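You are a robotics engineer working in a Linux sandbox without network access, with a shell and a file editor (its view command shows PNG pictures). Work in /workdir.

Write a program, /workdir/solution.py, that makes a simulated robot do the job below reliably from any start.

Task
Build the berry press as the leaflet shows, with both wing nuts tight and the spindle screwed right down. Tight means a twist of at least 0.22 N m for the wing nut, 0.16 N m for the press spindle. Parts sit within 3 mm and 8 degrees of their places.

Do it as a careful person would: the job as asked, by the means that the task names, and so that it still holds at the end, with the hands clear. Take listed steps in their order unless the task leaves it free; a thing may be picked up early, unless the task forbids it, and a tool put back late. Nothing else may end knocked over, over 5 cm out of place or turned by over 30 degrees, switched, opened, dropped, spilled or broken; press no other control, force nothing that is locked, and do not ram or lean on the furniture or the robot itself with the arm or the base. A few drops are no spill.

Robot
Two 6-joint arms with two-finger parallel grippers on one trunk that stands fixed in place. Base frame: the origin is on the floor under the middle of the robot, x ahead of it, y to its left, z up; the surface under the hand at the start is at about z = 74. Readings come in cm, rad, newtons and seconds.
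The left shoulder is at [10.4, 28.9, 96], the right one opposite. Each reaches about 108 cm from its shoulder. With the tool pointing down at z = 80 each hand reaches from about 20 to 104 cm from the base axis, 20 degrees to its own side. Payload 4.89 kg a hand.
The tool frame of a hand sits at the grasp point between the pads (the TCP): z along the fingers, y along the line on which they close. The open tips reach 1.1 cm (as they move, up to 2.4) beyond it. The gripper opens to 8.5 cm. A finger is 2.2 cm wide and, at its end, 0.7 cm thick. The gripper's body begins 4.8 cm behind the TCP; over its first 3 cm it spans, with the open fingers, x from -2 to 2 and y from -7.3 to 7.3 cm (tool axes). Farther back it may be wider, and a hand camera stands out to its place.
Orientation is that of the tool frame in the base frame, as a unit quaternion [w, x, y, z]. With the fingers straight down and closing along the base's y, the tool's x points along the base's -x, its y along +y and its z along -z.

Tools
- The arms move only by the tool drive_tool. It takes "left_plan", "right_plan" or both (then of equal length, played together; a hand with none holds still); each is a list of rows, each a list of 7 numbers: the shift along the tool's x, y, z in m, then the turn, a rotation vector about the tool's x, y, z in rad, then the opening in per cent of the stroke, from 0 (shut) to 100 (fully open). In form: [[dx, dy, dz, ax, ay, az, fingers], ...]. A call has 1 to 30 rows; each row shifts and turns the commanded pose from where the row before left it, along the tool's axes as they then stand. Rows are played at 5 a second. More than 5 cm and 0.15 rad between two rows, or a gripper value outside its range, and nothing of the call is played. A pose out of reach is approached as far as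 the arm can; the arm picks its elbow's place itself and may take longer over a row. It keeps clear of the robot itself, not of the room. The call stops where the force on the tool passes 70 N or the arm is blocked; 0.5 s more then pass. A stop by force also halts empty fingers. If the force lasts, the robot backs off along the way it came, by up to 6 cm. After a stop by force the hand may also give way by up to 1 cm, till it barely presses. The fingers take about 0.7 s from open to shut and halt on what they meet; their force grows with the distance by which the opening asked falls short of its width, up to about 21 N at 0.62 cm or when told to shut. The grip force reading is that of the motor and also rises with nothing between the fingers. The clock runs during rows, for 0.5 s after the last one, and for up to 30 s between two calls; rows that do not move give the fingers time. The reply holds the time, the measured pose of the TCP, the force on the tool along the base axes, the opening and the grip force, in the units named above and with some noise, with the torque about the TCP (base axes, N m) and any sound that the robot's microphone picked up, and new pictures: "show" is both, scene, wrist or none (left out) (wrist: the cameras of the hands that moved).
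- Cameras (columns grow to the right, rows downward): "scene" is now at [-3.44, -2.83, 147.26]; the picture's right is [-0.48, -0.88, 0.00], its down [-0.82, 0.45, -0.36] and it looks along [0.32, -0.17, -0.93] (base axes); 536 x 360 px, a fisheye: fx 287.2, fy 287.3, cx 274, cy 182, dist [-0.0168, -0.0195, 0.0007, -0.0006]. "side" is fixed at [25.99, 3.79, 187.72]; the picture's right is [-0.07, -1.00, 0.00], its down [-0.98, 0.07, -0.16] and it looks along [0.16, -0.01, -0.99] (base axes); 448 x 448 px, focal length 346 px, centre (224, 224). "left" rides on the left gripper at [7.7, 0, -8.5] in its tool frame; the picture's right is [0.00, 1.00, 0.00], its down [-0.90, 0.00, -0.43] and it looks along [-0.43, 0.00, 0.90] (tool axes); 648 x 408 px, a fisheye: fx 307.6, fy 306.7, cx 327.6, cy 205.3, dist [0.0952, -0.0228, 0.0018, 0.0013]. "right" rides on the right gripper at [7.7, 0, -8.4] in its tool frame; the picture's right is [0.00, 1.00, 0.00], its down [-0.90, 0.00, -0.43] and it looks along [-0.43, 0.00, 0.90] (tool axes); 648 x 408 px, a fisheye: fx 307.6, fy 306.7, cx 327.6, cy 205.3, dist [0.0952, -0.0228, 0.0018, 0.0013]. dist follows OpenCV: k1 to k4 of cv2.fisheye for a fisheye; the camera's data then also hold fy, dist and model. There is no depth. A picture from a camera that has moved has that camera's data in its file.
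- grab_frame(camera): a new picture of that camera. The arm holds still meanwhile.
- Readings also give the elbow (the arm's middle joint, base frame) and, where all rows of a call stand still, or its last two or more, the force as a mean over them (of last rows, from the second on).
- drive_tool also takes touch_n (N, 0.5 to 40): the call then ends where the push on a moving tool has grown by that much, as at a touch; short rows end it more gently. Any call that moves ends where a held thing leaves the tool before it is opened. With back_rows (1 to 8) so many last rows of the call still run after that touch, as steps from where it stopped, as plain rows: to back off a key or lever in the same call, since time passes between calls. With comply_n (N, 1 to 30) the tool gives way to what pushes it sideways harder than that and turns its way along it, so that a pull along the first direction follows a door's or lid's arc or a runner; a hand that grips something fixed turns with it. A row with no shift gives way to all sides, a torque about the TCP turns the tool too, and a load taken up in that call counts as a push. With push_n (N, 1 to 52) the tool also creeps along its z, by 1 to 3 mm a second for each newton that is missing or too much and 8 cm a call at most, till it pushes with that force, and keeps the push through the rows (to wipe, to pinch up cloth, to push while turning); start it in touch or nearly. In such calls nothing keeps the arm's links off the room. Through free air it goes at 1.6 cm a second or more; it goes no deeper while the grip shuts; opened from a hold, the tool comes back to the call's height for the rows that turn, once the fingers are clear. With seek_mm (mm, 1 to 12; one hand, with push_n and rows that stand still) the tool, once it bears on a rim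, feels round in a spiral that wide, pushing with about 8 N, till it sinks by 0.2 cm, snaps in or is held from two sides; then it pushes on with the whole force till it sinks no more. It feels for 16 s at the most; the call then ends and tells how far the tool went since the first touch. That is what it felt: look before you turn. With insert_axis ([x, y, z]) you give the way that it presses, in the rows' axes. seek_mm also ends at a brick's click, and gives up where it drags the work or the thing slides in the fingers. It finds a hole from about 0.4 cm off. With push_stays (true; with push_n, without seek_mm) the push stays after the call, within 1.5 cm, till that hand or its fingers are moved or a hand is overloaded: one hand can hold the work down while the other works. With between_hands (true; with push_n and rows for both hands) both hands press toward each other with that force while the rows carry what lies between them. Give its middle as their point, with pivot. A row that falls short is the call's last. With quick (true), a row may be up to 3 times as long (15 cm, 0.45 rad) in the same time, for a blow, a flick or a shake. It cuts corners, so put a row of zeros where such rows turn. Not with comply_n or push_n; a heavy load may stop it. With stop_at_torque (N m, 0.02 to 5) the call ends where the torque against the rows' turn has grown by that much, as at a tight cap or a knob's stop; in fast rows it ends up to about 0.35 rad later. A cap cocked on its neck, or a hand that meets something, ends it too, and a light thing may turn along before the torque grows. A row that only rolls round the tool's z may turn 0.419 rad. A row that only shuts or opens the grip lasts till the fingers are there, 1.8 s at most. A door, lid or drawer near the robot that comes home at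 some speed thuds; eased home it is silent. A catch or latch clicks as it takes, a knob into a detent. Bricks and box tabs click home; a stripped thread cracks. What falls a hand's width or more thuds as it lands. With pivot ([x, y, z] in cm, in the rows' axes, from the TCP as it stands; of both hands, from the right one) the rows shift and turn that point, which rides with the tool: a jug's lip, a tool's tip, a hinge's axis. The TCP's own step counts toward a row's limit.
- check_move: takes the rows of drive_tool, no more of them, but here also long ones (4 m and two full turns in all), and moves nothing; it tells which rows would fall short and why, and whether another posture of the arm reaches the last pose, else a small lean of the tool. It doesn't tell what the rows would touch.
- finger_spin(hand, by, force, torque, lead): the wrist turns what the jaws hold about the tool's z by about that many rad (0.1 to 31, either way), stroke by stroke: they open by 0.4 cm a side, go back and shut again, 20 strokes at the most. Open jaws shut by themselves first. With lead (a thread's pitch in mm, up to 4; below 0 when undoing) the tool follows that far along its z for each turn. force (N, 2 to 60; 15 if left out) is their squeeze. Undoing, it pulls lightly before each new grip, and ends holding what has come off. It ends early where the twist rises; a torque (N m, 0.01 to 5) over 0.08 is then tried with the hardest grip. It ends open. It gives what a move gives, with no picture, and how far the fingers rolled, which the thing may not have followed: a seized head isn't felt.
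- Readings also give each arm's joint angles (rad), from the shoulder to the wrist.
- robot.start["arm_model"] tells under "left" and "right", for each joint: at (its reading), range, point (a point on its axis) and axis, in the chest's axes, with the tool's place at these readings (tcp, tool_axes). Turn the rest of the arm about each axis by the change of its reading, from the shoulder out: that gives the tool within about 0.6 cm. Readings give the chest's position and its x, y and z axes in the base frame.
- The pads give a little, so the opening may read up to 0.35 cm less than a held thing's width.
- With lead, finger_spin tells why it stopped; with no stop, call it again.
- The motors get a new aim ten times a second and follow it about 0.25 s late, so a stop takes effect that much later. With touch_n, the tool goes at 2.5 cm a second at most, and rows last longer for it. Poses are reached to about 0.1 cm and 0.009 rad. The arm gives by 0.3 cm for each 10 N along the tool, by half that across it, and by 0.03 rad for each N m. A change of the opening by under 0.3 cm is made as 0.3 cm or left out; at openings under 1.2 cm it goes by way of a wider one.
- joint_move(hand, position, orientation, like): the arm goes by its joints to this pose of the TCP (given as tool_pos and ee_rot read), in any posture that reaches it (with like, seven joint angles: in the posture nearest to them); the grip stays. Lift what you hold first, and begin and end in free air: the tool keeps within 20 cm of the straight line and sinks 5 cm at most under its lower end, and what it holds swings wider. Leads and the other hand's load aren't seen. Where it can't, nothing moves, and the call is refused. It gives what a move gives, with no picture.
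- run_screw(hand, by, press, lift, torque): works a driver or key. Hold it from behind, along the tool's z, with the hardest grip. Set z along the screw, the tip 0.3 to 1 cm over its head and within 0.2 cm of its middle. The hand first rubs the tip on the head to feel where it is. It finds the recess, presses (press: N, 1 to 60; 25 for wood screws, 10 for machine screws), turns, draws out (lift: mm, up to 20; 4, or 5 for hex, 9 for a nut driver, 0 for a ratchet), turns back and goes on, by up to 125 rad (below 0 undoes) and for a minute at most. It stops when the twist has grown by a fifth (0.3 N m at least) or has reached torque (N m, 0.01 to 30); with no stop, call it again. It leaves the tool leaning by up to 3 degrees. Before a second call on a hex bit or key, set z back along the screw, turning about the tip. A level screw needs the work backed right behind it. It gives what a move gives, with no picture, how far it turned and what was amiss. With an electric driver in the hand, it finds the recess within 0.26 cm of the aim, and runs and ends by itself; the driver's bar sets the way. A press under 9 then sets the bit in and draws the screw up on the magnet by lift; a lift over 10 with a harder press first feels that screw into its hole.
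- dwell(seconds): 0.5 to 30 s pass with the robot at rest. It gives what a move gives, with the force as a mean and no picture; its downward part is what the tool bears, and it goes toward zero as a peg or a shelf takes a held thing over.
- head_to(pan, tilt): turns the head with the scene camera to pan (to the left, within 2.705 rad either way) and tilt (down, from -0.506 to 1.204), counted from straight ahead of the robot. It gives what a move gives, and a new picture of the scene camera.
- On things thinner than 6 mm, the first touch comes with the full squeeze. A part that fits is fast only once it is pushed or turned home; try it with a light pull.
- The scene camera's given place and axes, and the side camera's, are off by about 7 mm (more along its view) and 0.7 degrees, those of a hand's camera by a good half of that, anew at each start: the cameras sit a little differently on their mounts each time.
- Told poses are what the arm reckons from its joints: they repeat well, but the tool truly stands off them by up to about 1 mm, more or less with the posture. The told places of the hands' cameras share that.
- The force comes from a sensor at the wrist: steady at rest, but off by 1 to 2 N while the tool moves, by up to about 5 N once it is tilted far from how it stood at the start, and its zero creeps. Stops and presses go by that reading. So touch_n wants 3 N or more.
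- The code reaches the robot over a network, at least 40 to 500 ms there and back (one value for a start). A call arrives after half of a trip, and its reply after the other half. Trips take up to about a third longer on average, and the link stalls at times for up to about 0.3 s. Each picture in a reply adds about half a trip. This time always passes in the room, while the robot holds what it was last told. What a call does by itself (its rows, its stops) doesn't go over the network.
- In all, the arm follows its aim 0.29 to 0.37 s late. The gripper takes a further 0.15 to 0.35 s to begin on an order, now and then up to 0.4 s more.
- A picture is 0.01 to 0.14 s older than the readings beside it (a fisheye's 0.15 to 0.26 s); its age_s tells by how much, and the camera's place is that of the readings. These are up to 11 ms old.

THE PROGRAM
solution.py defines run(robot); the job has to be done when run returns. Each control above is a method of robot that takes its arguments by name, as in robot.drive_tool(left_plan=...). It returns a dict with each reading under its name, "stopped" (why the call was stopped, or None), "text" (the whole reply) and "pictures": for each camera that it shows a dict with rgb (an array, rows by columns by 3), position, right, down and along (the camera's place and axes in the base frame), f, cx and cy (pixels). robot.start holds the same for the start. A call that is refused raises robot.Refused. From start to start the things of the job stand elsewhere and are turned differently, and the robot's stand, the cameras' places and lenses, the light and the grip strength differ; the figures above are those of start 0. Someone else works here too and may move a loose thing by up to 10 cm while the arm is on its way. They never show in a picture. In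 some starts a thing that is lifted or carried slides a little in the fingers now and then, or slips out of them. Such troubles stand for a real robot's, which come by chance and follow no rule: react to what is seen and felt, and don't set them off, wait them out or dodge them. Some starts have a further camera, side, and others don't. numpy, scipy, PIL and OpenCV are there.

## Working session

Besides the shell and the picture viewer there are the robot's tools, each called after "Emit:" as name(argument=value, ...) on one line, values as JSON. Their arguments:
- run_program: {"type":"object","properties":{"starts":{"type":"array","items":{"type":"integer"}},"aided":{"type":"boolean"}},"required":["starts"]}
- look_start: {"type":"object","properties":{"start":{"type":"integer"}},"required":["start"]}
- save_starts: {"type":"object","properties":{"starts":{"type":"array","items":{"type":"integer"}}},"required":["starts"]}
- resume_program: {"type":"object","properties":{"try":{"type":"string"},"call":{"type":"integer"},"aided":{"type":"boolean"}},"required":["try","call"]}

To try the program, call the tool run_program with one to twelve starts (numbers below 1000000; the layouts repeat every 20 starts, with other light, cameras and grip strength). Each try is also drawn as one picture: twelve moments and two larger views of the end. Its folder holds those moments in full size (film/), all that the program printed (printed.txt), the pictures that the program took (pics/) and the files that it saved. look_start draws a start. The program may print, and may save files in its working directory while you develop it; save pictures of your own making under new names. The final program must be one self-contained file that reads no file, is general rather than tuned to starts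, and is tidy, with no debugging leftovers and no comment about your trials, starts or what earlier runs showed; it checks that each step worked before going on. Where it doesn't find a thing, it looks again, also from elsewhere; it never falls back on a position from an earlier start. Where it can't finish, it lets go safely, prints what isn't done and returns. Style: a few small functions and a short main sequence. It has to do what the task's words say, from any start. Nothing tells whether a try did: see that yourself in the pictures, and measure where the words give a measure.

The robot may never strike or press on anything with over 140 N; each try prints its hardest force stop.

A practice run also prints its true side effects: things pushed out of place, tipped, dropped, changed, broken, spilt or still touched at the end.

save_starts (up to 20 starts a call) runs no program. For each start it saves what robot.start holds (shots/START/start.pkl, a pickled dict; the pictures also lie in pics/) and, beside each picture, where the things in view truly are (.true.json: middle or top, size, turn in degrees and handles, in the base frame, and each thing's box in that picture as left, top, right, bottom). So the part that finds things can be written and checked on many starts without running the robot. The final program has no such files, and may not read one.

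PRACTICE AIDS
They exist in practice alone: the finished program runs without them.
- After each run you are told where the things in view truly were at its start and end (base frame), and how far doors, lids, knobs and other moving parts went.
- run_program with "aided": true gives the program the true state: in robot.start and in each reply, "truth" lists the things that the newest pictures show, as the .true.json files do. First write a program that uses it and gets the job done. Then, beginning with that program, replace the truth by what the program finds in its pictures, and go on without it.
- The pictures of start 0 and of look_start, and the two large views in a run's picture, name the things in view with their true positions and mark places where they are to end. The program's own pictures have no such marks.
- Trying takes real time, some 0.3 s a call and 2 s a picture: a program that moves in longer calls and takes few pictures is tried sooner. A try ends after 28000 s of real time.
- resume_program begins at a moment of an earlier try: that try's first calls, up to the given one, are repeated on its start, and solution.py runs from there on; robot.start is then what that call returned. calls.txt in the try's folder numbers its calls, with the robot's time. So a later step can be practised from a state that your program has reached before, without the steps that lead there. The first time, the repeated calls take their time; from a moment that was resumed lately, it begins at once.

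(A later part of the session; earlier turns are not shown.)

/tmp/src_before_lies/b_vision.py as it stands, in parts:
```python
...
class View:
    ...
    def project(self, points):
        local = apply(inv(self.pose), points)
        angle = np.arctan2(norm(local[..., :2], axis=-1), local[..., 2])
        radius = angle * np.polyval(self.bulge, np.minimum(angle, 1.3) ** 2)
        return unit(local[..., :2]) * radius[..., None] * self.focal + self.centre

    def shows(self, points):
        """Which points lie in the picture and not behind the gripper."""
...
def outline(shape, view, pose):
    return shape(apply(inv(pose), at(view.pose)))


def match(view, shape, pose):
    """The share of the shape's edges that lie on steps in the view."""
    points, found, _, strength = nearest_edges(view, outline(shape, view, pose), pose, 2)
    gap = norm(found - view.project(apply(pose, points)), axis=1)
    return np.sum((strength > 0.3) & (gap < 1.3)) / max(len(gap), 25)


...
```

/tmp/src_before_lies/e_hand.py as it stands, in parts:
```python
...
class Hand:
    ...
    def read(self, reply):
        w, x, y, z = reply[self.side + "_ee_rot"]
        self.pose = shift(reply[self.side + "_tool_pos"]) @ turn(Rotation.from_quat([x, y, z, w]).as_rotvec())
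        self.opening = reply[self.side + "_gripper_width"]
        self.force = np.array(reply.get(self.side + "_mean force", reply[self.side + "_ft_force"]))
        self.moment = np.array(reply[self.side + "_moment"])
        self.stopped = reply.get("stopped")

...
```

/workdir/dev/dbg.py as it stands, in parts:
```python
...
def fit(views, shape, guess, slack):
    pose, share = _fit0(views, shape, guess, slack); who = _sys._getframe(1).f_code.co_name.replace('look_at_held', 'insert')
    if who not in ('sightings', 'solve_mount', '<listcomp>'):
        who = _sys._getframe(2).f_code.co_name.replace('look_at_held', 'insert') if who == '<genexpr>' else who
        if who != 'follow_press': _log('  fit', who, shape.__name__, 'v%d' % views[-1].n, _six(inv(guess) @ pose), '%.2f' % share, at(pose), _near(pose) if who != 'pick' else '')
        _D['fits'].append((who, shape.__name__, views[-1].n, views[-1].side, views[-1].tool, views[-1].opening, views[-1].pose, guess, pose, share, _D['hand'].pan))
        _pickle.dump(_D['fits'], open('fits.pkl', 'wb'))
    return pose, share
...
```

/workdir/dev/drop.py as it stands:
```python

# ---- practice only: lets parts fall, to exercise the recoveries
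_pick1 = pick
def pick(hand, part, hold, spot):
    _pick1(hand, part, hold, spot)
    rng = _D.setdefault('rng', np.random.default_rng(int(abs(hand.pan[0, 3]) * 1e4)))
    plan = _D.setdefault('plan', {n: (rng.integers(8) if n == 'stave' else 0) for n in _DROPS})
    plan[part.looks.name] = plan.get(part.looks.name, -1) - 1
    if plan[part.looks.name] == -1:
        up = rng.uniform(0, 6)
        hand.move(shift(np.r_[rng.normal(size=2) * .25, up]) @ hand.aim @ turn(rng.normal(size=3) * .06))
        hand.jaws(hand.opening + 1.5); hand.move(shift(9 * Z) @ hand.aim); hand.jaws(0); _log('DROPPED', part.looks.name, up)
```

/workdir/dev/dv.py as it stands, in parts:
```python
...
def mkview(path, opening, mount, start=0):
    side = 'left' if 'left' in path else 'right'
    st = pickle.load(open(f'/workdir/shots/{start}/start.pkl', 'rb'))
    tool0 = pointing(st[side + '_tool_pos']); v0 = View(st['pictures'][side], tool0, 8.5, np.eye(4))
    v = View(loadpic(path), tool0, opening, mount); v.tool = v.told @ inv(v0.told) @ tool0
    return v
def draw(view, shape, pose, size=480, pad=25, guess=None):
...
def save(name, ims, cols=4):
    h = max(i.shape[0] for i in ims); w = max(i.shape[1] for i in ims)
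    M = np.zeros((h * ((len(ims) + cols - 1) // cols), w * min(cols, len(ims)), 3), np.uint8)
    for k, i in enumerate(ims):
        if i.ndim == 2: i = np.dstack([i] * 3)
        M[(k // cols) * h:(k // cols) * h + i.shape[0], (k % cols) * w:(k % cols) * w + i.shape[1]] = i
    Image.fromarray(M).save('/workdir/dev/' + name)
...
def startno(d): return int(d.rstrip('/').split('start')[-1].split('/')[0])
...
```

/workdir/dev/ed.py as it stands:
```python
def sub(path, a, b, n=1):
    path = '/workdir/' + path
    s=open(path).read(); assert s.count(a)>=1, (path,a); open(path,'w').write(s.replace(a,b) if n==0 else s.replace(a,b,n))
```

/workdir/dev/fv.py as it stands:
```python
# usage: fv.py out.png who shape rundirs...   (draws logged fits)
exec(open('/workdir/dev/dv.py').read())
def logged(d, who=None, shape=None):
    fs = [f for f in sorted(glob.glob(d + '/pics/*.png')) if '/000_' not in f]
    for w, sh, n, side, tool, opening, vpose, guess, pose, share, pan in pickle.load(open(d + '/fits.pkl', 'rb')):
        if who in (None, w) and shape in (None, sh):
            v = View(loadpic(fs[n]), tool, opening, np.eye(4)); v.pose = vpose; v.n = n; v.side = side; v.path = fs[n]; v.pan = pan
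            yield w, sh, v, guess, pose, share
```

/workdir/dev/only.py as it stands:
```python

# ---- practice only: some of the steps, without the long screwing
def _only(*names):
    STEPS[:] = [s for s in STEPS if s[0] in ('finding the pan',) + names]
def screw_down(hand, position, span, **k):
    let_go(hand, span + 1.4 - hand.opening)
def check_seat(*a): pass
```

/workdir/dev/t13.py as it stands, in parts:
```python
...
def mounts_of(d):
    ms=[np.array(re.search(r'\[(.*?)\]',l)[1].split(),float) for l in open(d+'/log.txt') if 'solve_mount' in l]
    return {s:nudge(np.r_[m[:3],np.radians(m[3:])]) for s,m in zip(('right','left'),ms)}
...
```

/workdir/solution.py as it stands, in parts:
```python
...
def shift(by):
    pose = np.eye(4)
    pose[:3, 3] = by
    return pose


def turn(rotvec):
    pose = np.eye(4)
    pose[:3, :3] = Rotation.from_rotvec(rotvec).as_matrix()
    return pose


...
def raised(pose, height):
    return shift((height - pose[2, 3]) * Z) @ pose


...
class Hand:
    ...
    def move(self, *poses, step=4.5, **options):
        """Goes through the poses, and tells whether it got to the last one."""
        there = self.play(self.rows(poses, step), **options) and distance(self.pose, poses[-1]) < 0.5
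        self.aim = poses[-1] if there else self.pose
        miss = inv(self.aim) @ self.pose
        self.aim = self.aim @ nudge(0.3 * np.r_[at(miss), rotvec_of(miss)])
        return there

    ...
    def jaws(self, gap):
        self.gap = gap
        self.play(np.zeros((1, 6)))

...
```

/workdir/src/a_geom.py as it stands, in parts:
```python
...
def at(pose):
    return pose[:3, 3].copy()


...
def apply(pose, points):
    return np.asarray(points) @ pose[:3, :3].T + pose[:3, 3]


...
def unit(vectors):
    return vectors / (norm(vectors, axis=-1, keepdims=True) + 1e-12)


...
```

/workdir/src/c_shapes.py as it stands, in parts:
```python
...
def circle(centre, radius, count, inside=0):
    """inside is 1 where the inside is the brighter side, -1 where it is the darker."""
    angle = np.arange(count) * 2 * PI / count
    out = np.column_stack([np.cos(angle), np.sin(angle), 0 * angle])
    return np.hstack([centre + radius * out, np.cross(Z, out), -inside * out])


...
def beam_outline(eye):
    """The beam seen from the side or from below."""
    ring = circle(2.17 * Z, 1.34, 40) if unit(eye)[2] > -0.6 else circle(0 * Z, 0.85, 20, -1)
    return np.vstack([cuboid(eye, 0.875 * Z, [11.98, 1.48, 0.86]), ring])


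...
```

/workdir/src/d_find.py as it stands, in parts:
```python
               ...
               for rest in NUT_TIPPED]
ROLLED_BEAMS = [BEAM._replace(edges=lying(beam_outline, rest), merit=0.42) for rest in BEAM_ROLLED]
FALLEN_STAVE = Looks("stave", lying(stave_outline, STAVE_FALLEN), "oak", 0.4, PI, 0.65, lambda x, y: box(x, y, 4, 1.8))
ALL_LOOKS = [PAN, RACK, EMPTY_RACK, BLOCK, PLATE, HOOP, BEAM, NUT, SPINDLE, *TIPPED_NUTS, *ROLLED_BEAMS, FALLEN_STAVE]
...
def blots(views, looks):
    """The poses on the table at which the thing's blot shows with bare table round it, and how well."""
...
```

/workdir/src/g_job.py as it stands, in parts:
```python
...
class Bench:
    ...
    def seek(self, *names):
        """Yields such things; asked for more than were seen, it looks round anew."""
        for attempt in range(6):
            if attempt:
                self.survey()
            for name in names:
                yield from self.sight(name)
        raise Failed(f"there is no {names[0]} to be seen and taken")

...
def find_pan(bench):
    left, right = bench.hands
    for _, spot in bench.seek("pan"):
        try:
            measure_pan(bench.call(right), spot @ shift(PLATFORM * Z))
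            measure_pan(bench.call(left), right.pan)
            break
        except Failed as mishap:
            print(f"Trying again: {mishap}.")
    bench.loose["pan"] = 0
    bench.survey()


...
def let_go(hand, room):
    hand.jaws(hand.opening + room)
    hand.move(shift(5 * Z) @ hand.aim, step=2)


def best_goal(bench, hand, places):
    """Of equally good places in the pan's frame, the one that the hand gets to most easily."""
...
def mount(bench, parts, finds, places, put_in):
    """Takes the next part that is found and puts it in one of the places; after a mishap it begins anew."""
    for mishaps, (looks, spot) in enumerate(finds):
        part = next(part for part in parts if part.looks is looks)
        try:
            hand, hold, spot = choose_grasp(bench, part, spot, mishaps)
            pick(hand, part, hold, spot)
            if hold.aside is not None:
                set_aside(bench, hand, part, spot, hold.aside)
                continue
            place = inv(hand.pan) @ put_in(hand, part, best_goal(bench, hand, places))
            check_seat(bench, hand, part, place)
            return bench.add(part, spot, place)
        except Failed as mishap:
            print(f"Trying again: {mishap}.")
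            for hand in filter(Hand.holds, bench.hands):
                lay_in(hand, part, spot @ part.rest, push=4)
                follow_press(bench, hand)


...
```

```bash
cd /workdir && cat dev/dv.py; cat dev/pk.py dev/sl.py
```

```text
import sys, glob, json, pickle, time
from PIL import Image
src = ''.join(open(f).read() for f in sorted(glob.glob('/workdir/src/*.py')))
exec(compile(src, 'solution', 'exec'))
np.set_printoptions(precision=3, suppress=True, linewidth=200)
def loadpic(path):
    d = json.load(open(path.replace('.png', '.json'))); d['rgb'] = np.array(Image.open(path).convert('RGB')); return d
def mkview(path, opening, mount, start=0):
    side = 'left' if 'left' in path else 'right'
    st = pickle.load(open(f'/workdir/shots/{start}/start.pkl', 'rb'))
    tool0 = pointing(st[side + '_tool_pos']); v0 = View(st['pictures'][side], tool0, 8.5, np.eye(4))
    v = View(loadpic(path), tool0, opening, mount); v.tool = v.told @ inv(v0.told) @ tool0
    return v
def draw(view, shape, pose, size=480, pad=25, guess=None):
    e = outline(shape, view, pose)
    pts, found, normal, st = nearest_edges(view, e, pose, 2)
    uv = view.project(apply(pose, pts)); gap = np.sum(normal * (found - uv), 1)
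    if len(uv) == 0: uv = np.array([[0, 0], [647, 407.]]); gap = st = np.zeros(2)
    lo, hi = uv.min(0) - pad, uv.max(0) + pad; c = (lo + hi) / 2; s = size / max(hi - lo)
    M = np.array([[-s, 0, size / 2 + s * c[0]], [0, -s, size / 2 + s * c[1]]])
    im = cv2.warpAffine((255 * (view.rgb / 255) ** .75).astype(np.uint8), M, (size, size), flags=cv2.INTER_CUBIC)
    for p, g, t in zip(uv, gap, st):
        q = M @ np.r_[p, 1]; cv2.circle(im, tuple(np.rint(q * 16).astype(int)), 24, (0, 255, 0) if t > .3 and abs(g) < .9 else (255, 0, 255), -1, cv2.LINE_AA, 4)
    return im
def label(im, t):
    cv2.putText(im, t, (3, 14), 0, .45, (0, 0, 0), 3); cv2.putText(im, t, (3, 14), 0, .45, (255, 255, 0), 1); return im
def save(name, ims, cols=4):
    h = max(i.shape[0] for i in ims); w = max(i.shape[1] for i in ims)
    M = np.zeros((h * ((len(ims) + cols - 1) // cols), w * min(cols, len(ims)), 3), np.uint8)
    for k, i in enumerate(ims):
        if i.ndim == 2: i = np.dstack([i] * 3)
        M[(k // cols) * h:(k // cols) * h + i.shape[0], (k % cols) * w:(k % cols) * w + i.shape[1]] = i
    Image.fromarray(M).save('/workdir/dev/' + name)
def six(T): return np.r_[at(T), np.degrees(rotvec_of(T))].round(2)
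def startno(d): return int(d.rstrip('/').split('start')[-1].split('/')[0])
def views_of(d, opening=8.5, mounts={}):
    fs = [f for f in sorted(glob.glob(d + '/pics/*.png')) if '/000_' not in f]
    return [mkview(f, opening, mounts.get('left' if 'left' in f else 'right', np.eye(4)), startno(d) % 20) for f in fs]
def truths(d):
    out = {}
    for t in json.load(open(d + '/truth.json')): out.setdefault(t['name'], []).append(t)
    return out
import glob,sys,re
from collections import defaultdict,Counter
S=defaultdict(Counter); W=defaultdict(list)
for d in sorted(sum((glob.glob(f'/workdir/runs/{r}_*') for r in sys.argv[1:]),[])):
    n=0;k=0
    for l in open(d+'/log.txt'):
        if ' pick #' in l: n=0
        if 'went_in' in l or 'thread_caught' in l:
            nm='nut' if 'thread' in l else l.split()[3]
            if 'True' in l:
                if nm=='stave': nm+=str(k); k+=1
                S[nm][n]+=1
                if n>=3: W[nm].append(d.split('start')[1])
            n+=1
for k,v in sorted(S.items()): print(k,sorted(v.items()),*W[k])
import pickle,numpy as np,glob,re,sys
for d in sorted(sum((glob.glob(f'/workdir/runs/{r}_*') for r in sys.argv[1:]),[])):
    out=[];first=False
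    for l in open(d+'/log.txt'):
        if ' pick #' in l: first=True; nm=l.split("'")[1][:2] if "'" in l else '?'
        if 'fit insert' in l and first:
            v=np.array(re.search(r'\[(.*?)\]',l)[1].split(),float); first=False
            if v[2]<-.33: out.append('%s%.1f'%(l.split()[3][:2],v[2]))
        if 'fit pick' in l: nm=l.split()[3][:2]
        if 'left the tool' in l: out.append(nm+'OUT'+re.search(r'row (\d+)',l)[1])
    if out: print(d[-11:],*out)
```

```bash
cd /workdir && cat > dev/t18.py <<'E'
__name__='x'
exec(open('/workdir/dev/t13.py').read()); exec(open('/workdir/dev/fv.py').read())
__name__='__main__'
def files(d): return [f for f in sorted(glob.glob(d + '/pics/*.png'),key=lambda f:int(f.split('/')[-1].split('_')[0])) if '/000_' not in f]
def view(d,n,op=8.5):
    d='runs/'+d; m=mounts_of(d); f=files(d)[n]
    return mkview(f,op,m['left' if 'left' in f else 'right'],startno(d)%20)
def raw(views,name):
    out=[]
    for k,looks in enumerate(ALL_LOOKS):
        if looks.name!=name: continue
        for pose,score in blots(views,looks):
            view = max(views, key=lambda view: unit(at(view.pose) - at(pose))[2] ** 3 * view.shows(apply(pose, outline(looks.edges, view, pose)[:, :3])).mean())
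            pose,share=fit([view],looks.edges,pose,[max(0.5, looks.height / 4)]*2+[0.1, 0, 0, 0.12]); out.append((score*share/looks.merit,k,pose,score,share))
    out.sort(key=lambda o:-o[0])
    return out
def show(R,n=4): return ' '.join('L%d %.2f(%.2f,%.2f)@%.0f,%.0f'%(o[1],o[0],o[3],o[4],*at(o[2])[:2]) for o in R[:n])
def crop(v,P,R,size=380):
    P=np.array(P,float); c=v.project(P[None])[0]; r=307*R/norm(at(v.pose)-P); s=size/2/r
    return cv2.warpAffine((255*(v.rgb/255)**.7).astype(np.uint8),np.array([[-s,0,size/2+s*c[0]],[0,-s,size/2+s*c[1]]]),(size,size),flags=cv2.INTER_CUBIC)
from multiprocessing import Pool
E
cat > dev/t19.py <<'E'
exec(open('/workdir/dev/t18.py').read())
C=[('025_start81',31),('022_start73',103),('022_start68',103),('022_start69',111)]
for d in sorted(glob.glob('runs/024_*')+glob.glob('runs/019_*')):
    L=[int(re.search(r' v(\d+)',l)[1]) for l in open(d+'/log.txt') if 'sightings' in l and ' beam v' in l]
    if L and L[-1]>30: C.append((d[5:],L[-1]))
def job(c): return c,show(raw([view(*c)],'beam'))
for r in Pool(2).map(job,C): print(*r)
print(show(raw([view('024_start87',n) for n in range(74,78)],'rack'),6))
E
time python dev/t19.py
```

```text
('025_start81', 31) L6 1.50(0.78,0.67)@28,3 L14 1.50(0.78,0.80)@28,3 L12 1.16(0.78,0.62)@29,4 L13 0.73(0.78,0.39)@28,4
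('022_start73', 103) L14 1.38(0.75,0.78)@32,-8 L6 1.26(0.75,0.59)@32,-8 L12 0.94(0.75,0.53)@32,-8 L13 0.55(0.75,0.31)@31,-8
('022_start68', 103) L13 1.28(0.75,0.72)@24,-7 L12 1.22(0.75,0.69)@24,-7 L14 0.77(0.75,0.44)@24,-6 L6 0.64(0.75,0.30)@24,-6
('022_start69', 111) L13 1.23(0.73,0.70)@29,1 L12 0.99(0.73,0.57)@29,2 L14 0.73(0.73,0.42)@28,1 L6 0.67(0.73,0.32)@30,2
('024_start80', 89) L6 2.46(0.91,0.95)@24,-1 L14 2.07(0.91,0.95)@24,-1 L12 1.20(0.91,0.55)@23,-1 L13 0.98(0.91,0.45)@23,-2
('024_start81', 79) L6 2.32(0.95,0.86)@26,3 L14 2.14(0.95,0.95)@26,3 L13 0.90(0.95,0.40)@25,4 L12 0.83(0.95,0.37)@26,4
('024_start82', 93) L6 2.48(0.95,0.91)@26,-2 L14 2.15(0.95,0.95)@26,-2 L12 1.22(0.95,0.54)@26,-2 L13 1.04(0.95,0.46)@25,-2
('024_start83', 81) L6 1.88(0.77,0.86)@31,-12 L14 1.72(0.77,0.94)@31,-12 L12 0.90(0.77,0.49)@31,-12 L13 0.71(0.77,0.39)@31,-12
('024_start84', 92) L6 2.09(0.83,0.88)@34,2 L14 1.92(0.83,0.97)@34,2 L13 0.90(0.83,0.45)@34,1 L12 0.79(0.83,0.40)@34,1
('024_start85', 83) L6 2.53(0.98,0.91)@29,-2 L14 2.22(0.98,0.95)@29,-2 L12 1.29(0.98,0.55)@29,-1 L13 0.78(0.98,0.34)@28,-1
('024_start86', 87) L6 2.47(0.98,0.88)@40,-6 L14 2.19(0.98,0.94)@40,-6 L12 1.17(0.98,0.50)@40,-5 L13 0.89(0.98,0.38)@39,-6
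('024_start87', 110) L6 2.25(0.82,0.96)@32,-12 L14 1.86(0.82,0.95)@32,-12 L12 0.84(0.82,0.43)@31,-12 L13 0.73(0.82,0.38)@31,-12
('024_start88', 87) L12 0.31(0.26,0.51)@35,-2 L13 0.28(0.26,0.45)@34,-2 L6 0.22(0.26,0.30)@34,-2 L14 0.18(0.26,0.29)@34,-2
('024_start89', 105) L6 2.35(0.90,0.91)@32,1 L14 2.01(0.90,0.94)@32,1 L12 1.11(0.90,0.52)@31,2 L13 0.75(0.90,0.35)@31,2
('024_start93', 81) L6 2.05(0.79,0.91)@36,-10 L14 1.71(0.79,0.91)@36,-10 L12 0.79(0.79,0.42)@36,-10 L13 0.79(0.79,0.42)@36,-10
('024_start98', 79) L6 2.11(0.78,0.94)@39,-5 L14 1.78(0.78,0.95)@39,-5 L12 0.89(0.78,0.48)@38,-4 L13 0.80(0.78,0.43)@39,-5
L2 1.50(0.78,0.97)@56,23 L1 0.79(0.36,0.43)@34,-15 L2 0.52(0.52,0.50)@22,-42 L2 0.52(0.59,0.43)@20,23 L2 0.48(0.52,0.47)@20,-37 L2 0.45(0.43,0.51)@78,-26
real	0m39.077s
user	1m12.518s
sys	0m0.910s
```

```bash
cd /workdir && cat > dev/t20.py <<'E'
exec(open('/workdir/dev/t18.py').read())
C=[('025_start81',31),('022_start73',103),('022_start68',103),('022_start69',111),('024_start81',79),('024_start83',81)]
ims=[];im2=[]
for c in C:
    v=view(*c); R=raw([v],'beam'); o=[o for o in R if o[1]!=6][0]
    ims.append(crop(v,at(o[2])+[0,0,1.5],4,300)); im2.append(draw(v,ALL_LOOKS[o[1]].edges,o[2],600))
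save('o.png',ims,6); save('o2.png',im2[:4],2)
E
python dev/t20.py
```

```text
(no output)
```

View /workdir/dev/o.png

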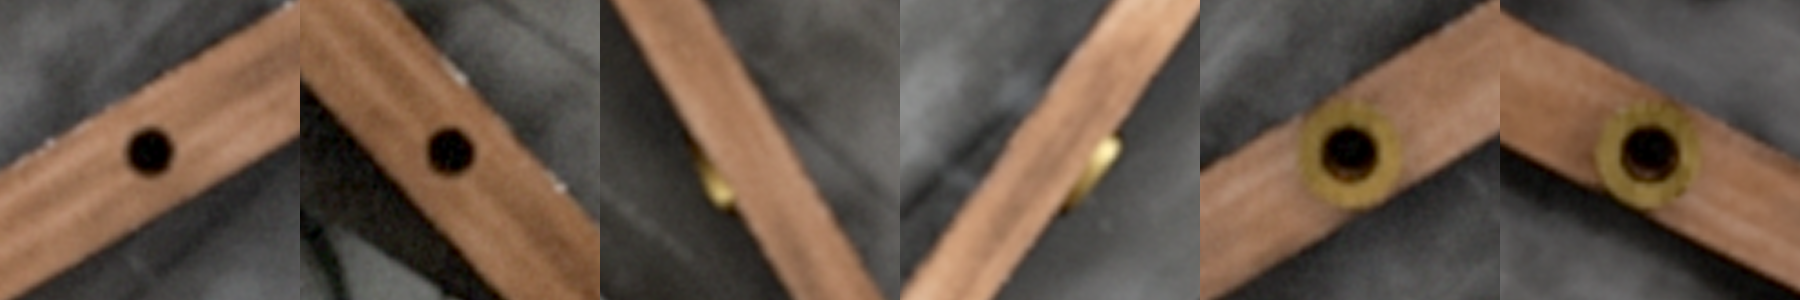

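View /workdir/dev/o2.png

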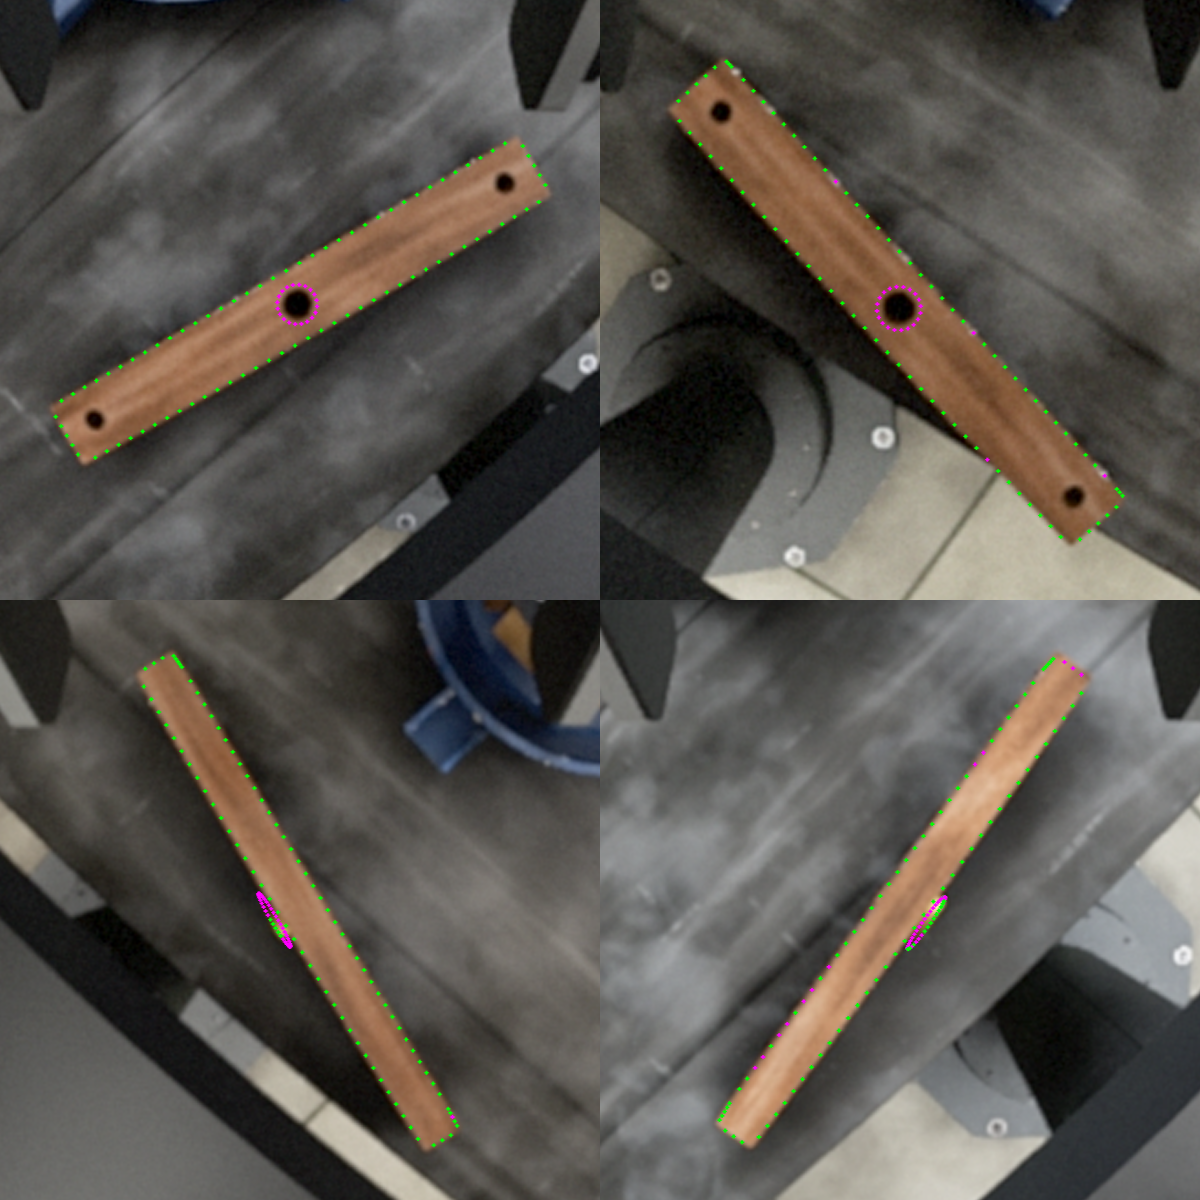

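```bash
cd /workdir && python - <<'E'
exec(open('dev/ed.py').read())
sub('src/c_shapes.py','circle(0 * Z, 0.85, 20, -1)','circle(0 * Z, 0.58, 30, -1)')
sub('src/d_find.py','rest), merit=0.42)','rest), merit=0.38)')
E
python dev/t19.py
```

```text
('025_start81', 31) L14 1.51(0.78,0.73)@28,3 L6 1.50(0.78,0.67)@28,3 L12 1.28(0.78,0.62)@29,4 L13 0.80(0.78,0.39)@28,4
('022_start73', 103) L14 1.45(0.75,0.74)@32,-8 L6 1.26(0.75,0.59)@32,-8 L12 1.04(0.75,0.53)@32,-8 L13 0.61(0.75,0.31)@31,-8
('022_start68', 103) L13 1.41(0.75,0.72)@24,-7 L12 1.35(0.75,0.69)@24,-7 L14 0.73(0.75,0.37)@24,-6 L6 0.64(0.75,0.30)@24,-6
('022_start69', 111) L13 1.36(0.73,0.70)@29,1 L12 1.10(0.73,0.57)@29,2 L14 0.74(0.73,0.38)@28,1 L6 0.67(0.73,0.32)@30,2
('024_start80', 89) L6 2.46(0.91,0.95)@24,-1 L14 1.69(0.91,0.70)@24,-1 L12 1.33(0.91,0.55)@23,-1 L13 1.09(0.91,0.45)@23,-2
('024_start81', 79) L6 2.32(0.95,0.86)@26,3 L14 1.78(0.95,0.71)@26,3 L13 0.99(0.95,0.40)@25,4 L12 0.91(0.95,0.37)@26,4
('024_start82', 93) L6 2.48(0.95,0.91)@26,-2 L14 1.92(0.95,0.77)@26,-1 L12 1.35(0.95,0.54)@26,-2 L13 1.15(0.95,0.46)@25,-2
('024_start83', 81) L6 1.88(0.77,0.86)@31,-12 L14 1.45(0.77,0.72)@31,-12 L12 0.99(0.77,0.49)@31,-12 L13 0.79(0.77,0.39)@31,-12
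('024_start84', 92) L6 2.09(0.83,0.88)@34,2 L14 1.61(0.83,0.74)@34,2 L13 0.99(0.83,0.45)@34,1 L12 0.87(0.83,0.40)@34,1
('024_start85', 83) L6 2.53(0.98,0.91)@29,-2 L14 1.94(0.98,0.75)@29,-2 L12 1.43(0.98,0.55)@29,-1 L13 0.86(0.98,0.34)@28,-1
('024_start86', 87) L6 2.47(0.98,0.88)@40,-6 L14 1.86(0.98,0.72)@40,-6 L12 1.29(0.98,0.50)@40,-5 L13 0.99(0.98,0.38)@39,-6
('024_start87', 110) L6 2.25(0.82,0.96)@32,-12 L14 1.72(0.82,0.80)@32,-12 L12 0.93(0.82,0.43)@31,-12 L13 0.81(0.82,0.38)@31,-12
('024_start88', 87) L12 0.35(0.26,0.51)@35,-2 L13 0.31(0.26,0.45)@34,-2 L14 0.24(0.26,0.35)@33,-2 L6 0.22(0.26,0.30)@34,-2
('024_start89', 105) L6 2.35(0.90,0.91)@32,1 L14 1.73(0.90,0.73)@32,1 L12 1.22(0.90,0.52)@31,2 L13 0.83(0.90,0.35)@31,2
('024_start93', 81) L6 2.05(0.79,0.91)@36,-10 L14 1.39(0.79,0.67)@36,-10 L12 0.88(0.79,0.42)@36,-10 L13 0.88(0.79,0.42)@36,-10
('024_start98', 79) L6 2.11(0.78,0.94)@39,-5 L14 1.51(0.78,0.73)@39,-5 L12 0.98(0.78,0.48)@38,-4 L13 0.89(0.78,0.43)@39,-5
L2 1.50(0.78,0.97)@56,23 L1 0.79(0.36,0.43)@34,-15 L2 0.52(0.52,0.50)@22,-42 L2 0.52(0.59,0.43)@20,23 L2 0.48(0.52,0.47)@20,-37 L2 0.45(0.43,0.51)@78,-26
```

```bash
cd /workdir && cat > dev/t20.py <<'E'
exec(open('/workdir/dev/t18.py').read())
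C=[('025_start81',31),('022_start73',103),('024_start81',79),('024_start83',81)]
for c in C:
    v=view(*c); R=raw([v],'beam'); o=[o for o in R if o[1]==14][0]
    print(c,[(round(r,2),round(float(match(v,lambda e:circle(2.17*Z,r,30,-1),o[2])),2)) for r in np.arange(.55,.9,.04).tolist()], at(o[2]))
E
python dev/t20.py
```

```text
('025_start81', 31) [(0.55, 0.03), (0.59, 0.9), (0.63, 1.0), (0.67, 1.0), (0.71, 1.0), (0.75, 1.0), (0.79, 1.0), (0.83, 0.17), (0.87, 0.0)] [28.456  3.42  74.037]
('022_start73', 103) [(0.55, 0.13), (0.59, 0.83), (0.63, 1.0), (0.67, 1.0), (0.71, 1.0), (0.75, 1.0), (0.79, 0.9), (0.83, 0.23), (0.87, 0.0)] [31.797 -8.187 74.095]
('024_start81', 79) [(0.55, 0.0), (0.59, 0.0), (0.63, 0.13), (0.67, 0.33), (0.71, 0.63), (0.75, 0.93), (0.79, 1.0), (0.83, 1.0), (0.87, 0.9)] [25.687  3.254 73.719]
('024_start83', 81) [(0.55, 0.1), (0.59, 0.1), (0.63, 0.2), (0.67, 0.37), (0.71, 0.57), (0.75, 0.83), (0.79, 1.0), (0.83, 1.0), (0.87, 0.97)] [ 31.238 -11.989  73.759]
```

```bash
cd /workdir && python - <<'E'
exec(open('dev/ed.py').read())
sub('src/c_shapes.py','circle(0 * Z, 0.58, 30, -1)','circle(0 * Z, 0.67, 30, -1)')
sub('src/g_job.py','''    hand.move(shift(5 * Z) @ hand.aim, step=2)


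def best_goal''','''    back = hand.aim @ shift(-3 * Z)
    hand.move(back, raised(back, hand.aim[2, 3] + 5), step=2)


def best_goal''')
sub('src/g_job.py','''    for mishaps, (looks, spot) in enumerate(finds):
''','''    mishaps = 0
    for looks, spot in finds:
''')
sub('src/g_job.py','''hold.aside)
                continue
''','''hold.aside)
                mishaps = 0
                continue
''')
sub('src/g_job.py','''            print(f"Trying again: {mishap}.")
            for hand in filter''','''            print(f"Trying again: {mishap}.")
            mishaps += 1
            for hand in filter''')
sub('src/g_job.py','for attempt in range(6):','for attempt in range(8):')
E
python dev/t19.py | cut -c1-100
(cat src/*.py dev/dbg.py dev/drop.py dev/only.py; echo "_DROPS = ['beam','wing nut']; _only('beam','first wing nut')") > solution.py
```

```text
('025_start81', 31) L14 2.06(0.78,1.00)@28,3 L6 1.50(0.78,0.67)@28,3 L12 1.28(0.78,0.62)@29,4 L13 0.
('022_start73', 103) L14 1.90(0.75,0.97)@32,-8 L6 1.26(0.75,0.59)@32,-8 L12 1.04(0.75,0.53)@32,-8 L1
('022_start68', 103) L13 1.41(0.75,0.72)@24,-7 L12 1.35(0.75,0.69)@24,-7 L14 0.75(0.75,0.38)@24,-6 L
('022_start69', 111) L13 1.36(0.73,0.70)@29,1 L12 1.10(0.73,0.57)@29,2 L14 0.74(0.73,0.38)@28,1 L6 0
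('024_start80', 89) L6 2.46(0.91,0.95)@24,-1 L14 1.69(0.91,0.70)@24,-1 L12 1.33(0.91,0.55)@23,-1 L13
('024_start81', 79) L6 2.32(0.95,0.86)@26,3 L14 1.87(0.95,0.75)@26,3 L13 0.99(0.95,0.40)@25,4 L12 0.
('024_start82', 93) L6 2.48(0.95,0.91)@26,-2 L14 1.86(0.95,0.74)@26,-1 L12 1.35(0.95,0.54)@26,-2 L13
('024_start83', 81) L6 1.88(0.77,0.86)@31,-12 L14 1.45(0.77,0.72)@31,-12 L12 0.99(0.77,0.49)@31,-12 
('024_start84', 92) L6 2.09(0.83,0.88)@34,2 L14 1.59(0.83,0.73)@34,2 L13 0.99(0.83,0.45)@34,1 L12 0.
('024_start85', 83) L6 2.53(0.98,0.91)@29,-2 L14 2.01(0.98,0.78)@29,-2 L12 1.43(0.98,0.55)@29,-1 L13
('024_start86', 87) L6 2.47(0.98,0.88)@40,-6 L14 1.99(0.98,0.77)@40,-6 L12 1.29(0.98,0.50)@40,-5 L13
('024_start87', 110) L6 2.25(0.82,0.96)@32,-12 L14 1.68(0.82,0.78)@32,-12 L12 0.93(0.82,0.43)@31,-12
('024_start88', 87) L12 0.35(0.26,0.51)@35,-2 L13 0.31(0.26,0.45)@34,-2 L6 0.22(0.26,0.30)@34,-2 L14
('024_start89', 105) L6 2.35(0.90,0.91)@32,1 L14 1.91(0.90,0.81)@32,1 L12 1.22(0.90,0.52)@31,2 L13 0
('024_start93', 81) L6 2.05(0.79,0.91)@36,-10 L14 1.57(0.79,0.75)@36,-10 L12 0.88(0.79,0.42)@36,-10 
('024_start98', 79) L6 2.11(0.78,0.94)@39,-5 L14 1.47(0.78,0.71)@39,-5 L12 0.98(0.78,0.48)@38,-4 L13
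L2 1.50(0.78,0.97)@56,23 L1 0.79(0.36,0.43)@34,-15 L2 0.52(0.52,0.50)@22,-42 L2 0.52(0.59,0.43)@20,2
```

```bash
cd /workdir && python - <<'E'
exec(open('dev/ed.py').read())
sub('dev/drop.py','''        hand.jaws(hand.opening + 1.5);''','''        if part.looks.name == 'beam': hand.move(shift(3 * Z) @ hand.aim @ turn(rng.choice([-1, 1]) * rng.uniform(.8, 1.1) * X))
        hand.jaws(hand.opening + 2.5);''')
E
(cat src/*.py dev/dbg.py dev/drop.py dev/only.py; echo "_DROPS = ['beam','wing nut']; _only('beam','first wing nut')") > solution.py
```

```text
(no output)
```

Emit:
run_program(starts=[60,62,63,66,84,85])

```text
start 60: the program ran to its end; ended at 577 s after 254 calls; force stops 0; side effects: none; picture: runs/026_start60/film.png
truly, at the start (base frame, cm): press pan middle [45.4, -0.9, 81.6], turned -84.0 degrees; pressing plate middle [28.0, 23.0, 76.8], turned -179.0 degrees; oak stave middle [45.5, 38.2, 78.6], turned -75.0 degrees; oak stave middle [46.8, 33.4, 78.6], turned -75.0 degrees; oak stave middle [48.1, 28.6, 78.6], turned -75.0 degrees; oak stave middle [49.4, 23.7, 78.6], turned -75.0 degrees; oak stave middle [50.5, 39.6, 78.6], turned -75.0 degrees; oak stave middle [51.8, 34.8, 78.6], turned -75.0 degrees; oak stave middle [53.1, 29.9, 78.6], turned -75.0 degrees; oak stave middle [54.4, 25.1, 78.6], turned -75.0 degrees; steel hoop middle [54.2, -29.4, 74.9], turned -101.0 degrees; press beam middle [23.7, -1.0, 75.1], turned 112.0 degrees; wing nut middle [25.6, -22.4, 75.1], turned -66.0 degrees; wing nut middle [33.9, -30.0, 75.1], turned -133.0 degrees; press spindle middle [27.4, -44.9, 75.6], turned -175.0 degrees; press leaflet middle [73.0, 6.0, 87.3], turned -94.0 degrees
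truly, at the end (base frame, cm): press pan middle [45.4, -0.9, 81.6], turned -84.0 degrees; pressing plate middle [28.0, 23.0, 76.8], turned -179.0 degrees; oak stave middle [45.5, 38.2, 78.6], turned -75.0 degrees; oak stave middle [46.8, 33.4, 78.6], turned -75.0 degrees; oak stave middle [48.1, 28.6, 78.6], turned -75.0 degrees; oak stave middle [49.4, 23.7, 78.6], turned -75.0 degrees; oak stave middle [50.5, 39.6, 78.6], turned -75.0 degrees; oak stave middle [51.8, 34.8, 78.6], turned -75.0 degrees; oak stave middle [53.1, 29.9, 78.6], turned -75.0 degrees; oak stave middle [54.4, 25.1, 78.6], turned -75.0 degrees; steel hoop middle [54.2, -29.2, 74.9], turned -101.0 degrees; press beam middle [49.0, -36.9, 76.1], turned 36.0 degrees; wing nut middle [25.6, -22.4, 75.1], turned -66.0 degrees; wing nut middle [33.9, -30.0, 75.1], turned -133.0 degrees; press spindle middle [27.4, -44.9, 75.6], turned -175.0 degrees; spindle block middle [41.9, -34.8, 76.8], turned -84.0 degrees
Trying again: the beam slipped out.
Trying again: the right hand was stopped or lost its load on the way.
Trying again: the right hand was stopped or lost its load on the way.
Trying again: there is no room to grip the beam.
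Stopped at 'beam': there is no beam to be seen and taken. Not done: beam, first wing nut

start 62: the program ran to its end; ended at 496 s after 204 calls; force stops 0; side effects: none; picture: runs/026_start62/film.png
truly, at the start (base frame, cm): press pan middle [45.7, -1.3, 81.6], turned -94.0 degrees; pressing plate middle [29.1, 24.3, 76.8], turned -70.0 degrees; oak stave middle [42.3, 33.8, 78.6], turned -98.0 degrees; oak stave middle [41.6, 28.8, 78.6], turned -98.0 degrees; oak stave middle [40.9, 23.9, 78.6], turned -98.0 degrees; oak stave middle [40.2, 18.9, 78.6], turned -98.0 degrees; oak stave middle [47.5, 33.0, 78.6], turned -98.0 degrees; oak stave middle [46.8, 28.1, 78.6], turned -98.0 degrees; oak stave middle [46.0, 23.1, 78.6], turned -98.0 degrees; oak stave middle [45.3, 18.2, 78.6], turned -98.0 degrees; steel hoop middle [45.8, -27.9, 74.9], turned -97.0 degrees; press beam middle [25.5, -1.5, 75.1], turned -106.0 degrees; wing nut middle [27.9, -23.5, 75.1], turned -62.0 degrees; wing nut middle [23.5, -34.4, 75.1], turned -59.0 degrees; press spindle middle [54.5, -46.5, 75.6], turned -134.0 degrees; press leaflet middle [75.0, -17.3, 87.3], turned -93.0 degrees
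truly, at the end (base frame, cm): press pan middle [45.7, -1.3, 81.6], turned -94.0 degrees; pressing plate middle [29.1, 24.3, 76.8], turned -70.0 degrees; oak stave middle [42.3, 33.8, 78.6], turned -98.0 degrees; oak stave middle [41.6, 28.8, 78.6], turned -98.0 degrees; oak stave middle [40.9, 23.9, 78.6], turned -98.0 degrees; oak stave middle [40.2, 18.9, 78.6], turned -98.0 degrees; oak stave middle [47.5, 33.0, 78.6], turned -98.0 degrees; oak stave middle [46.8, 28.1, 78.6], turned -98.0 degrees; oak stave middle [46.0, 23.1, 78.6], turned -98.0 degrees; oak stave middle [45.3, 18.2, 78.6], turned -98.0 degrees; steel hoop middle [45.8, -27.9, 74.9], turned -97.0 degrees; press beam middle [19.9, 0.0, 75.1], turned -85.0 degrees; wing nut middle [27.9, -23.5, 75.1], turned -62.0 degrees; wing nut middle [23.5, -34.4, 75.1], turned -59.0 degrees; press spindle middle [54.5, -46.5, 75.6], turned -134.0 degrees; spindle block middle [42.0, -41.0, 76.8], turned -90.0 degrees
Trying again: the beam slipped out.
Trying again: there is no room to grip the beam.
Trying again: there is no room to grip the beam.
Trying again: there is no room to grip the beam.
Stopped at 'beam': there is no beam to be seen and taken. Not done: beam, first wing nut

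start 63: the program ran to its end; ended at 428 s after 170 calls; force stops 0; side effects: bp beam on the floor; picture: runs/026_start63/film.png
truly, at the start (base frame, cm): press pan middle [47.7, -8.8, 81.6], turned -175.0 degrees; pressing plate middle [35.8, 24.7, 76.8], turned -129.0 degrees; oak stave middle [50.1, 30.1, 78.6], turned -76.0 degrees; oak stave middle [51.3, 25.3, 78.6], turned -76.0 degrees; oak stave middle [52.5, 20.4, 78.6], turned -76.0 degrees; oak stave middle [53.7, 15.6, 78.6], turned -76.0 degrees; oak stave middle [55.1, 31.4, 78.6], turned -76.0 degrees; oak stave middle [56.4, 26.5, 78.6], turned -76.0 degrees; oak stave middle [57.6, 21.7, 78.6], turned -76.0 degrees; oak stave middle [58.8, 16.8, 78.6], turned -76.0 degrees; steel hoop middle [54.3, -33.8, 74.9], turned -177.0 degrees; press beam middle [31.1, -12.0, 75.1], turned -87.0 degrees; wing nut middle [41.4, -29.8, 75.1], turned 161.0 degrees; wing nut middle [41.9, -35.2, 75.1], turned 134.0 degrees; press spindle middle [62.5, -48.6, 75.6], turned -134.0 degrees; stave rack middle [54.4, 23.5, 75.2], turned -76.0 degrees
truly, at the end (base frame, cm): press pan middle [47.7, -8.8, 81.6], turned -175.0 degrees; pressing plate middle [35.8, 24.7, 76.8], turned -129.0 degrees; oak stave middle [50.1, 30.1, 78.6], turned -76.0 degrees; oak stave middle [51.3, 25.3, 78.6], turned -76.0 degrees; oak stave middle [52.5, 20.4, 78.6], turned -76.0 degrees; oak stave middle [53.7, 15.6, 78.6], turned -76.0 degrees; oak stave middle [55.1, 31.4, 78.6], turned -76.0 degrees; oak stave middle [56.4, 26.5, 78.6], turned -76.0 degrees; oak stave middle [57.6, 21.7, 78.6], turned -76.0 degrees; oak stave middle [58.8, 16.8, 78.6], turned -76.0 degrees; steel hoop middle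 [54.3, -33.8, 74.9], turned -177.0 degrees; press beam middle [20.5, -35.6, 1.1], turned 37.0 degrees; wing nut middle [41.4, -29.8, 75.1], turned 161.0 degrees; wing nut middle [41.9, -35.2, 75.1], turned 134.0 degrees; press spindle middle [62.5, -48.6, 75.6], turned -134.0 degrees; spindle block middle [47.0, -46.0, 76.8], turned -90.0 degrees
Trying again: the beam slipped out.
Stopped at 'beam': there is no beam to be seen and taken. Not done: beam, first wing nut

start 66: the program ran to its end; ended at 305 s after 153 calls; force stops 0; side effects: none; picture: runs/026_start66/film.png
truly, at the start (base frame, cm): press pan middle [59.1, -7.2, 81.6], turned -4.0 degrees; pressing plate middle [52.1, 13.8, 76.8], turned 116.0 degrees; oak stave middle [68.3, 28.3, 78.6], turned -103.0 degrees; oak stave middle [67.2, 23.5, 78.6], turned -103.0 degrees; oak stave middle [66.1, 18.6, 78.6], turned -103.0 degrees; oak stave middle [65.1, 13.7, 78.6], turned -103.0 degrees; oak stave middle [73.4, 27.2, 78.6], turned -103.0 degrees; oak stave middle [72.3, 22.3, 78.6], turned -103.0 degrees; oak stave middle [71.2, 17.4, 78.6], turned -103.0 degrees; oak stave middle [70.1, 12.6, 78.6], turned -103.0 degrees; steel hoop middle [58.2, -29.8, 74.9], turned -65.0 degrees; press beam middle [39.5, -5.7, 75.1], turned -92.0 degrees; wing nut middle [44.1, -26.3, 75.1], turned 99.0 degrees; wing nut middle [38.6, -28.4, 75.1], turned 158.0 degrees; press spindle middle [42.6, -42.8, 75.6], turned 60.0 degrees; stave rack middle [69.2, 20.5, 75.2], turned -103.0 degrees
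truly, at the end (base frame, cm): press pan middle [59.1, -7.2, 81.6], turned -4.0 degrees; pressing plate middle [52.1, 13.8, 76.8], turned 116.0 degrees; oak stave middle [68.3, 28.3, 78.6], turned -103.0 degrees; oak stave middle [67.2, 23.5, 78.6], turned -103.0 degrees; oak stave middle [66.1, 18.6, 78.6], turned -103.0 degrees; oak stave middle [65.1, 13.7, 78.6], turned -103.0 degrees; oak stave middle [73.4, 27.2, 78.6], turned -103.0 degrees; oak stave middle [72.3, 22.3, 78.6], turned -103.0 degrees; oak stave middle [71.2, 17.4, 78.6], turned -103.0 degrees; oak stave middle [70.1, 12.6, 78.6], turned -103.0 degrees; steel hoop middle [58.2, -29.8, 74.9], turned -65.0 degrees; press beam middle [59.3, -5.9, 87.3], turned 176.0 degrees; wing nut middle [48.8, -5.3, 89.8], turned -21.0 degrees; wing nut middle [38.2, -30.1, 75.1], turned 173.0 degrees; press spindle middle [42.6, -42.8, 75.6], turned 60.0 degrees; spindle block middle [57.0, -46.0, 76.8], turned -90.0 degrees
Trying again: the beam slipped out.
Trying again: the wing nut slipped out.
The press is built.

start 84: the program ran to its end; ended at 339 s after 157 calls; force stops 0; side effects: none; picture: runs/026_start84/film.png
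truly, at the start (base frame, cm): press pan middle [57.4, -4.5, 81.6], turned -178.0 degrees; pressing plate middle [43.0, 23.1, 76.8], turned 48.0 degrees; oak stave middle [62.3, 29.9, 78.6], turned -93.0 degrees; oak stave middle [62.0, 24.9, 78.6], turned -93.0 degrees; oak stave middle [61.7, 19.9, 78.6], turned -93.0 degrees; oak stave middle [61.4, 14.9, 78.6], turned -93.0 degrees; oak stave middle [67.5, 29.6, 78.6], turned -93.0 degrees; oak stave middle [67.2, 24.6, 78.6], turned -93.0 degrees; oak stave middle [66.9, 19.6, 78.6], turned -93.0 degrees; oak stave middle [66.6, 14.6, 78.6], turned -93.0 degrees; steel hoop middle [60.9, -28.9, 74.9], turned 155.0 degrees; press beam middle [34.2, 1.8, 75.1], turned 80.0 degrees; wing nut middle [37.5, -23.1, 75.1], turned 96.0 degrees; wing nut middle [39.6, -35.9, 75.1], turned 12.0 degrees; press spindle middle [67.0, -56.2, 75.6], turned -71.0 degrees; stave rack middle [64.5, 22.2, 75.2], turned -93.0 degrees
truly, at the end (base frame, cm): press pan middle [57.4, -4.5, 81.6], turned -178.0 degrees; pressing plate middle [43.0, 23.1, 76.8], turned 48.0 degrees; oak stave middle [62.3, 29.9, 78.6], turned -93.0 degrees; oak stave middle [62.0, 24.9, 78.6], turned -93.0 degrees; oak stave middle [61.7, 19.9, 78.6], turned -93.0 degrees; oak stave middle [61.4, 14.9, 78.6], turned -93.0 degrees; oak stave middle [67.5, 29.6, 78.6], turned -93.0 degrees; oak stave middle [67.2, 24.6, 78.6], turned -93.0 degrees; oak stave middle [66.9, 19.6, 78.6], turned -93.0 degrees; oak stave middle [66.6, 14.6, 78.6], turned -93.0 degrees; steel hoop middle [60.9, -28.9, 74.9], turned 155.0 degrees; press beam middle [57.4, -5.7, 87.3], turned -178.0 degrees; wing nut middle [37.4, -22.6, 75.1], turned 92.0 degrees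; wing nut middle [67.8, -5.4, 89.8], turned -28.0 degrees; press spindle middle [67.0, -56.2, 75.6], turned -71.0 degrees; spindle block middle [52.0, -46.0, 76.8], turned -90.0 degrees
Trying again: the beam slipped out.
Trying again: the wing nut slipped out.
The press is built.

start 85: the program ran to its end; ended at 450 s after 199 calls; force stops 0; side effects: none; picture: runs/026_start85/film.png
truly, at the start (base frame, cm): press pan middle [51.9, -8.4, 81.6], turned -103.0 degrees; pressing plate middle [32.7, 19.8, 76.8], turned 97.0 degrees; oak stave middle [53.7, 29.1, 78.6], turned -116.0 degrees; oak stave middle [51.5, 24.6, 78.6], turned -116.0 degrees; oak stave middle [49.3, 20.1, 78.6], turned -116.0 degrees; oak stave middle [47.1, 15.6, 78.6], turned -116.0 degrees; oak stave middle [58.4, 26.8, 78.6], turned -116.0 degrees; oak stave middle [56.2, 22.3, 78.6], turned -116.0 degrees; oak stave middle [54.0, 17.8, 78.6], turned -116.0 degrees; oak stave middle [51.7, 13.3, 78.6], turned -116.0 degrees; steel hoop middle [55.4, -32.5, 74.9], turned -26.0 degrees; press beam middle [28.6, -1.7, 75.1], turned -83.0 degrees; wing nut middle [36.2, -25.7, 75.1], turned -170.0 degrees; wing nut middle [34.7, -35.0, 75.1], turned 155.0 degrees; press spindle middle [55.7, -49.3, 75.6], turned 60.0 degrees; press leaflet middle [81.4, -6.3, 87.3], turned -88.0 degrees
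truly, at the end (base frame, cm): press pan middle [51.9, -8.4, 81.6], turned -103.0 degrees; pressing plate middle [32.7, 19.8, 76.8], turned 97.0 degrees; oak stave middle [53.7, 29.1, 78.6], turned -116.0 degrees; oak stave middle [51.5, 24.6, 78.6], turned -116.0 degrees; oak stave middle [49.3, 20.1, 78.6], turned -116.0 degrees; oak stave middle [47.1, 15.6, 78.6], turned -116.0 degrees; oak stave middle [58.4, 26.8, 78.6], turned -116.0 degrees; oak stave middle [56.2, 22.3, 78.6], turned -116.0 degrees; oak stave middle [54.0, 17.8, 78.6], turned -116.0 degrees; oak stave middle [51.7, 13.3, 78.6], turned -116.0 degrees; steel hoop middle [55.4, -32.5, 74.9], turned -26.0 degrees; press beam middle [53.0, -8.6, 87.3], turned -103.0 degrees; wing nut middle [38.8, -20.7, 74.9], turned 101.0 degrees; wing nut middle [55.4, 1.4, 89.8], turned -18.0 degrees; press spindle middle [55.7, -49.3, 75.6], turned 60.0 degrees; spindle block middle [47.0, -46.0, 76.8], turned -90.0 degrees
Trying again: the beam slipped out.
Trying again: the beam slipped out.
Trying again: the wing nut slipped out.
The press is built.
```

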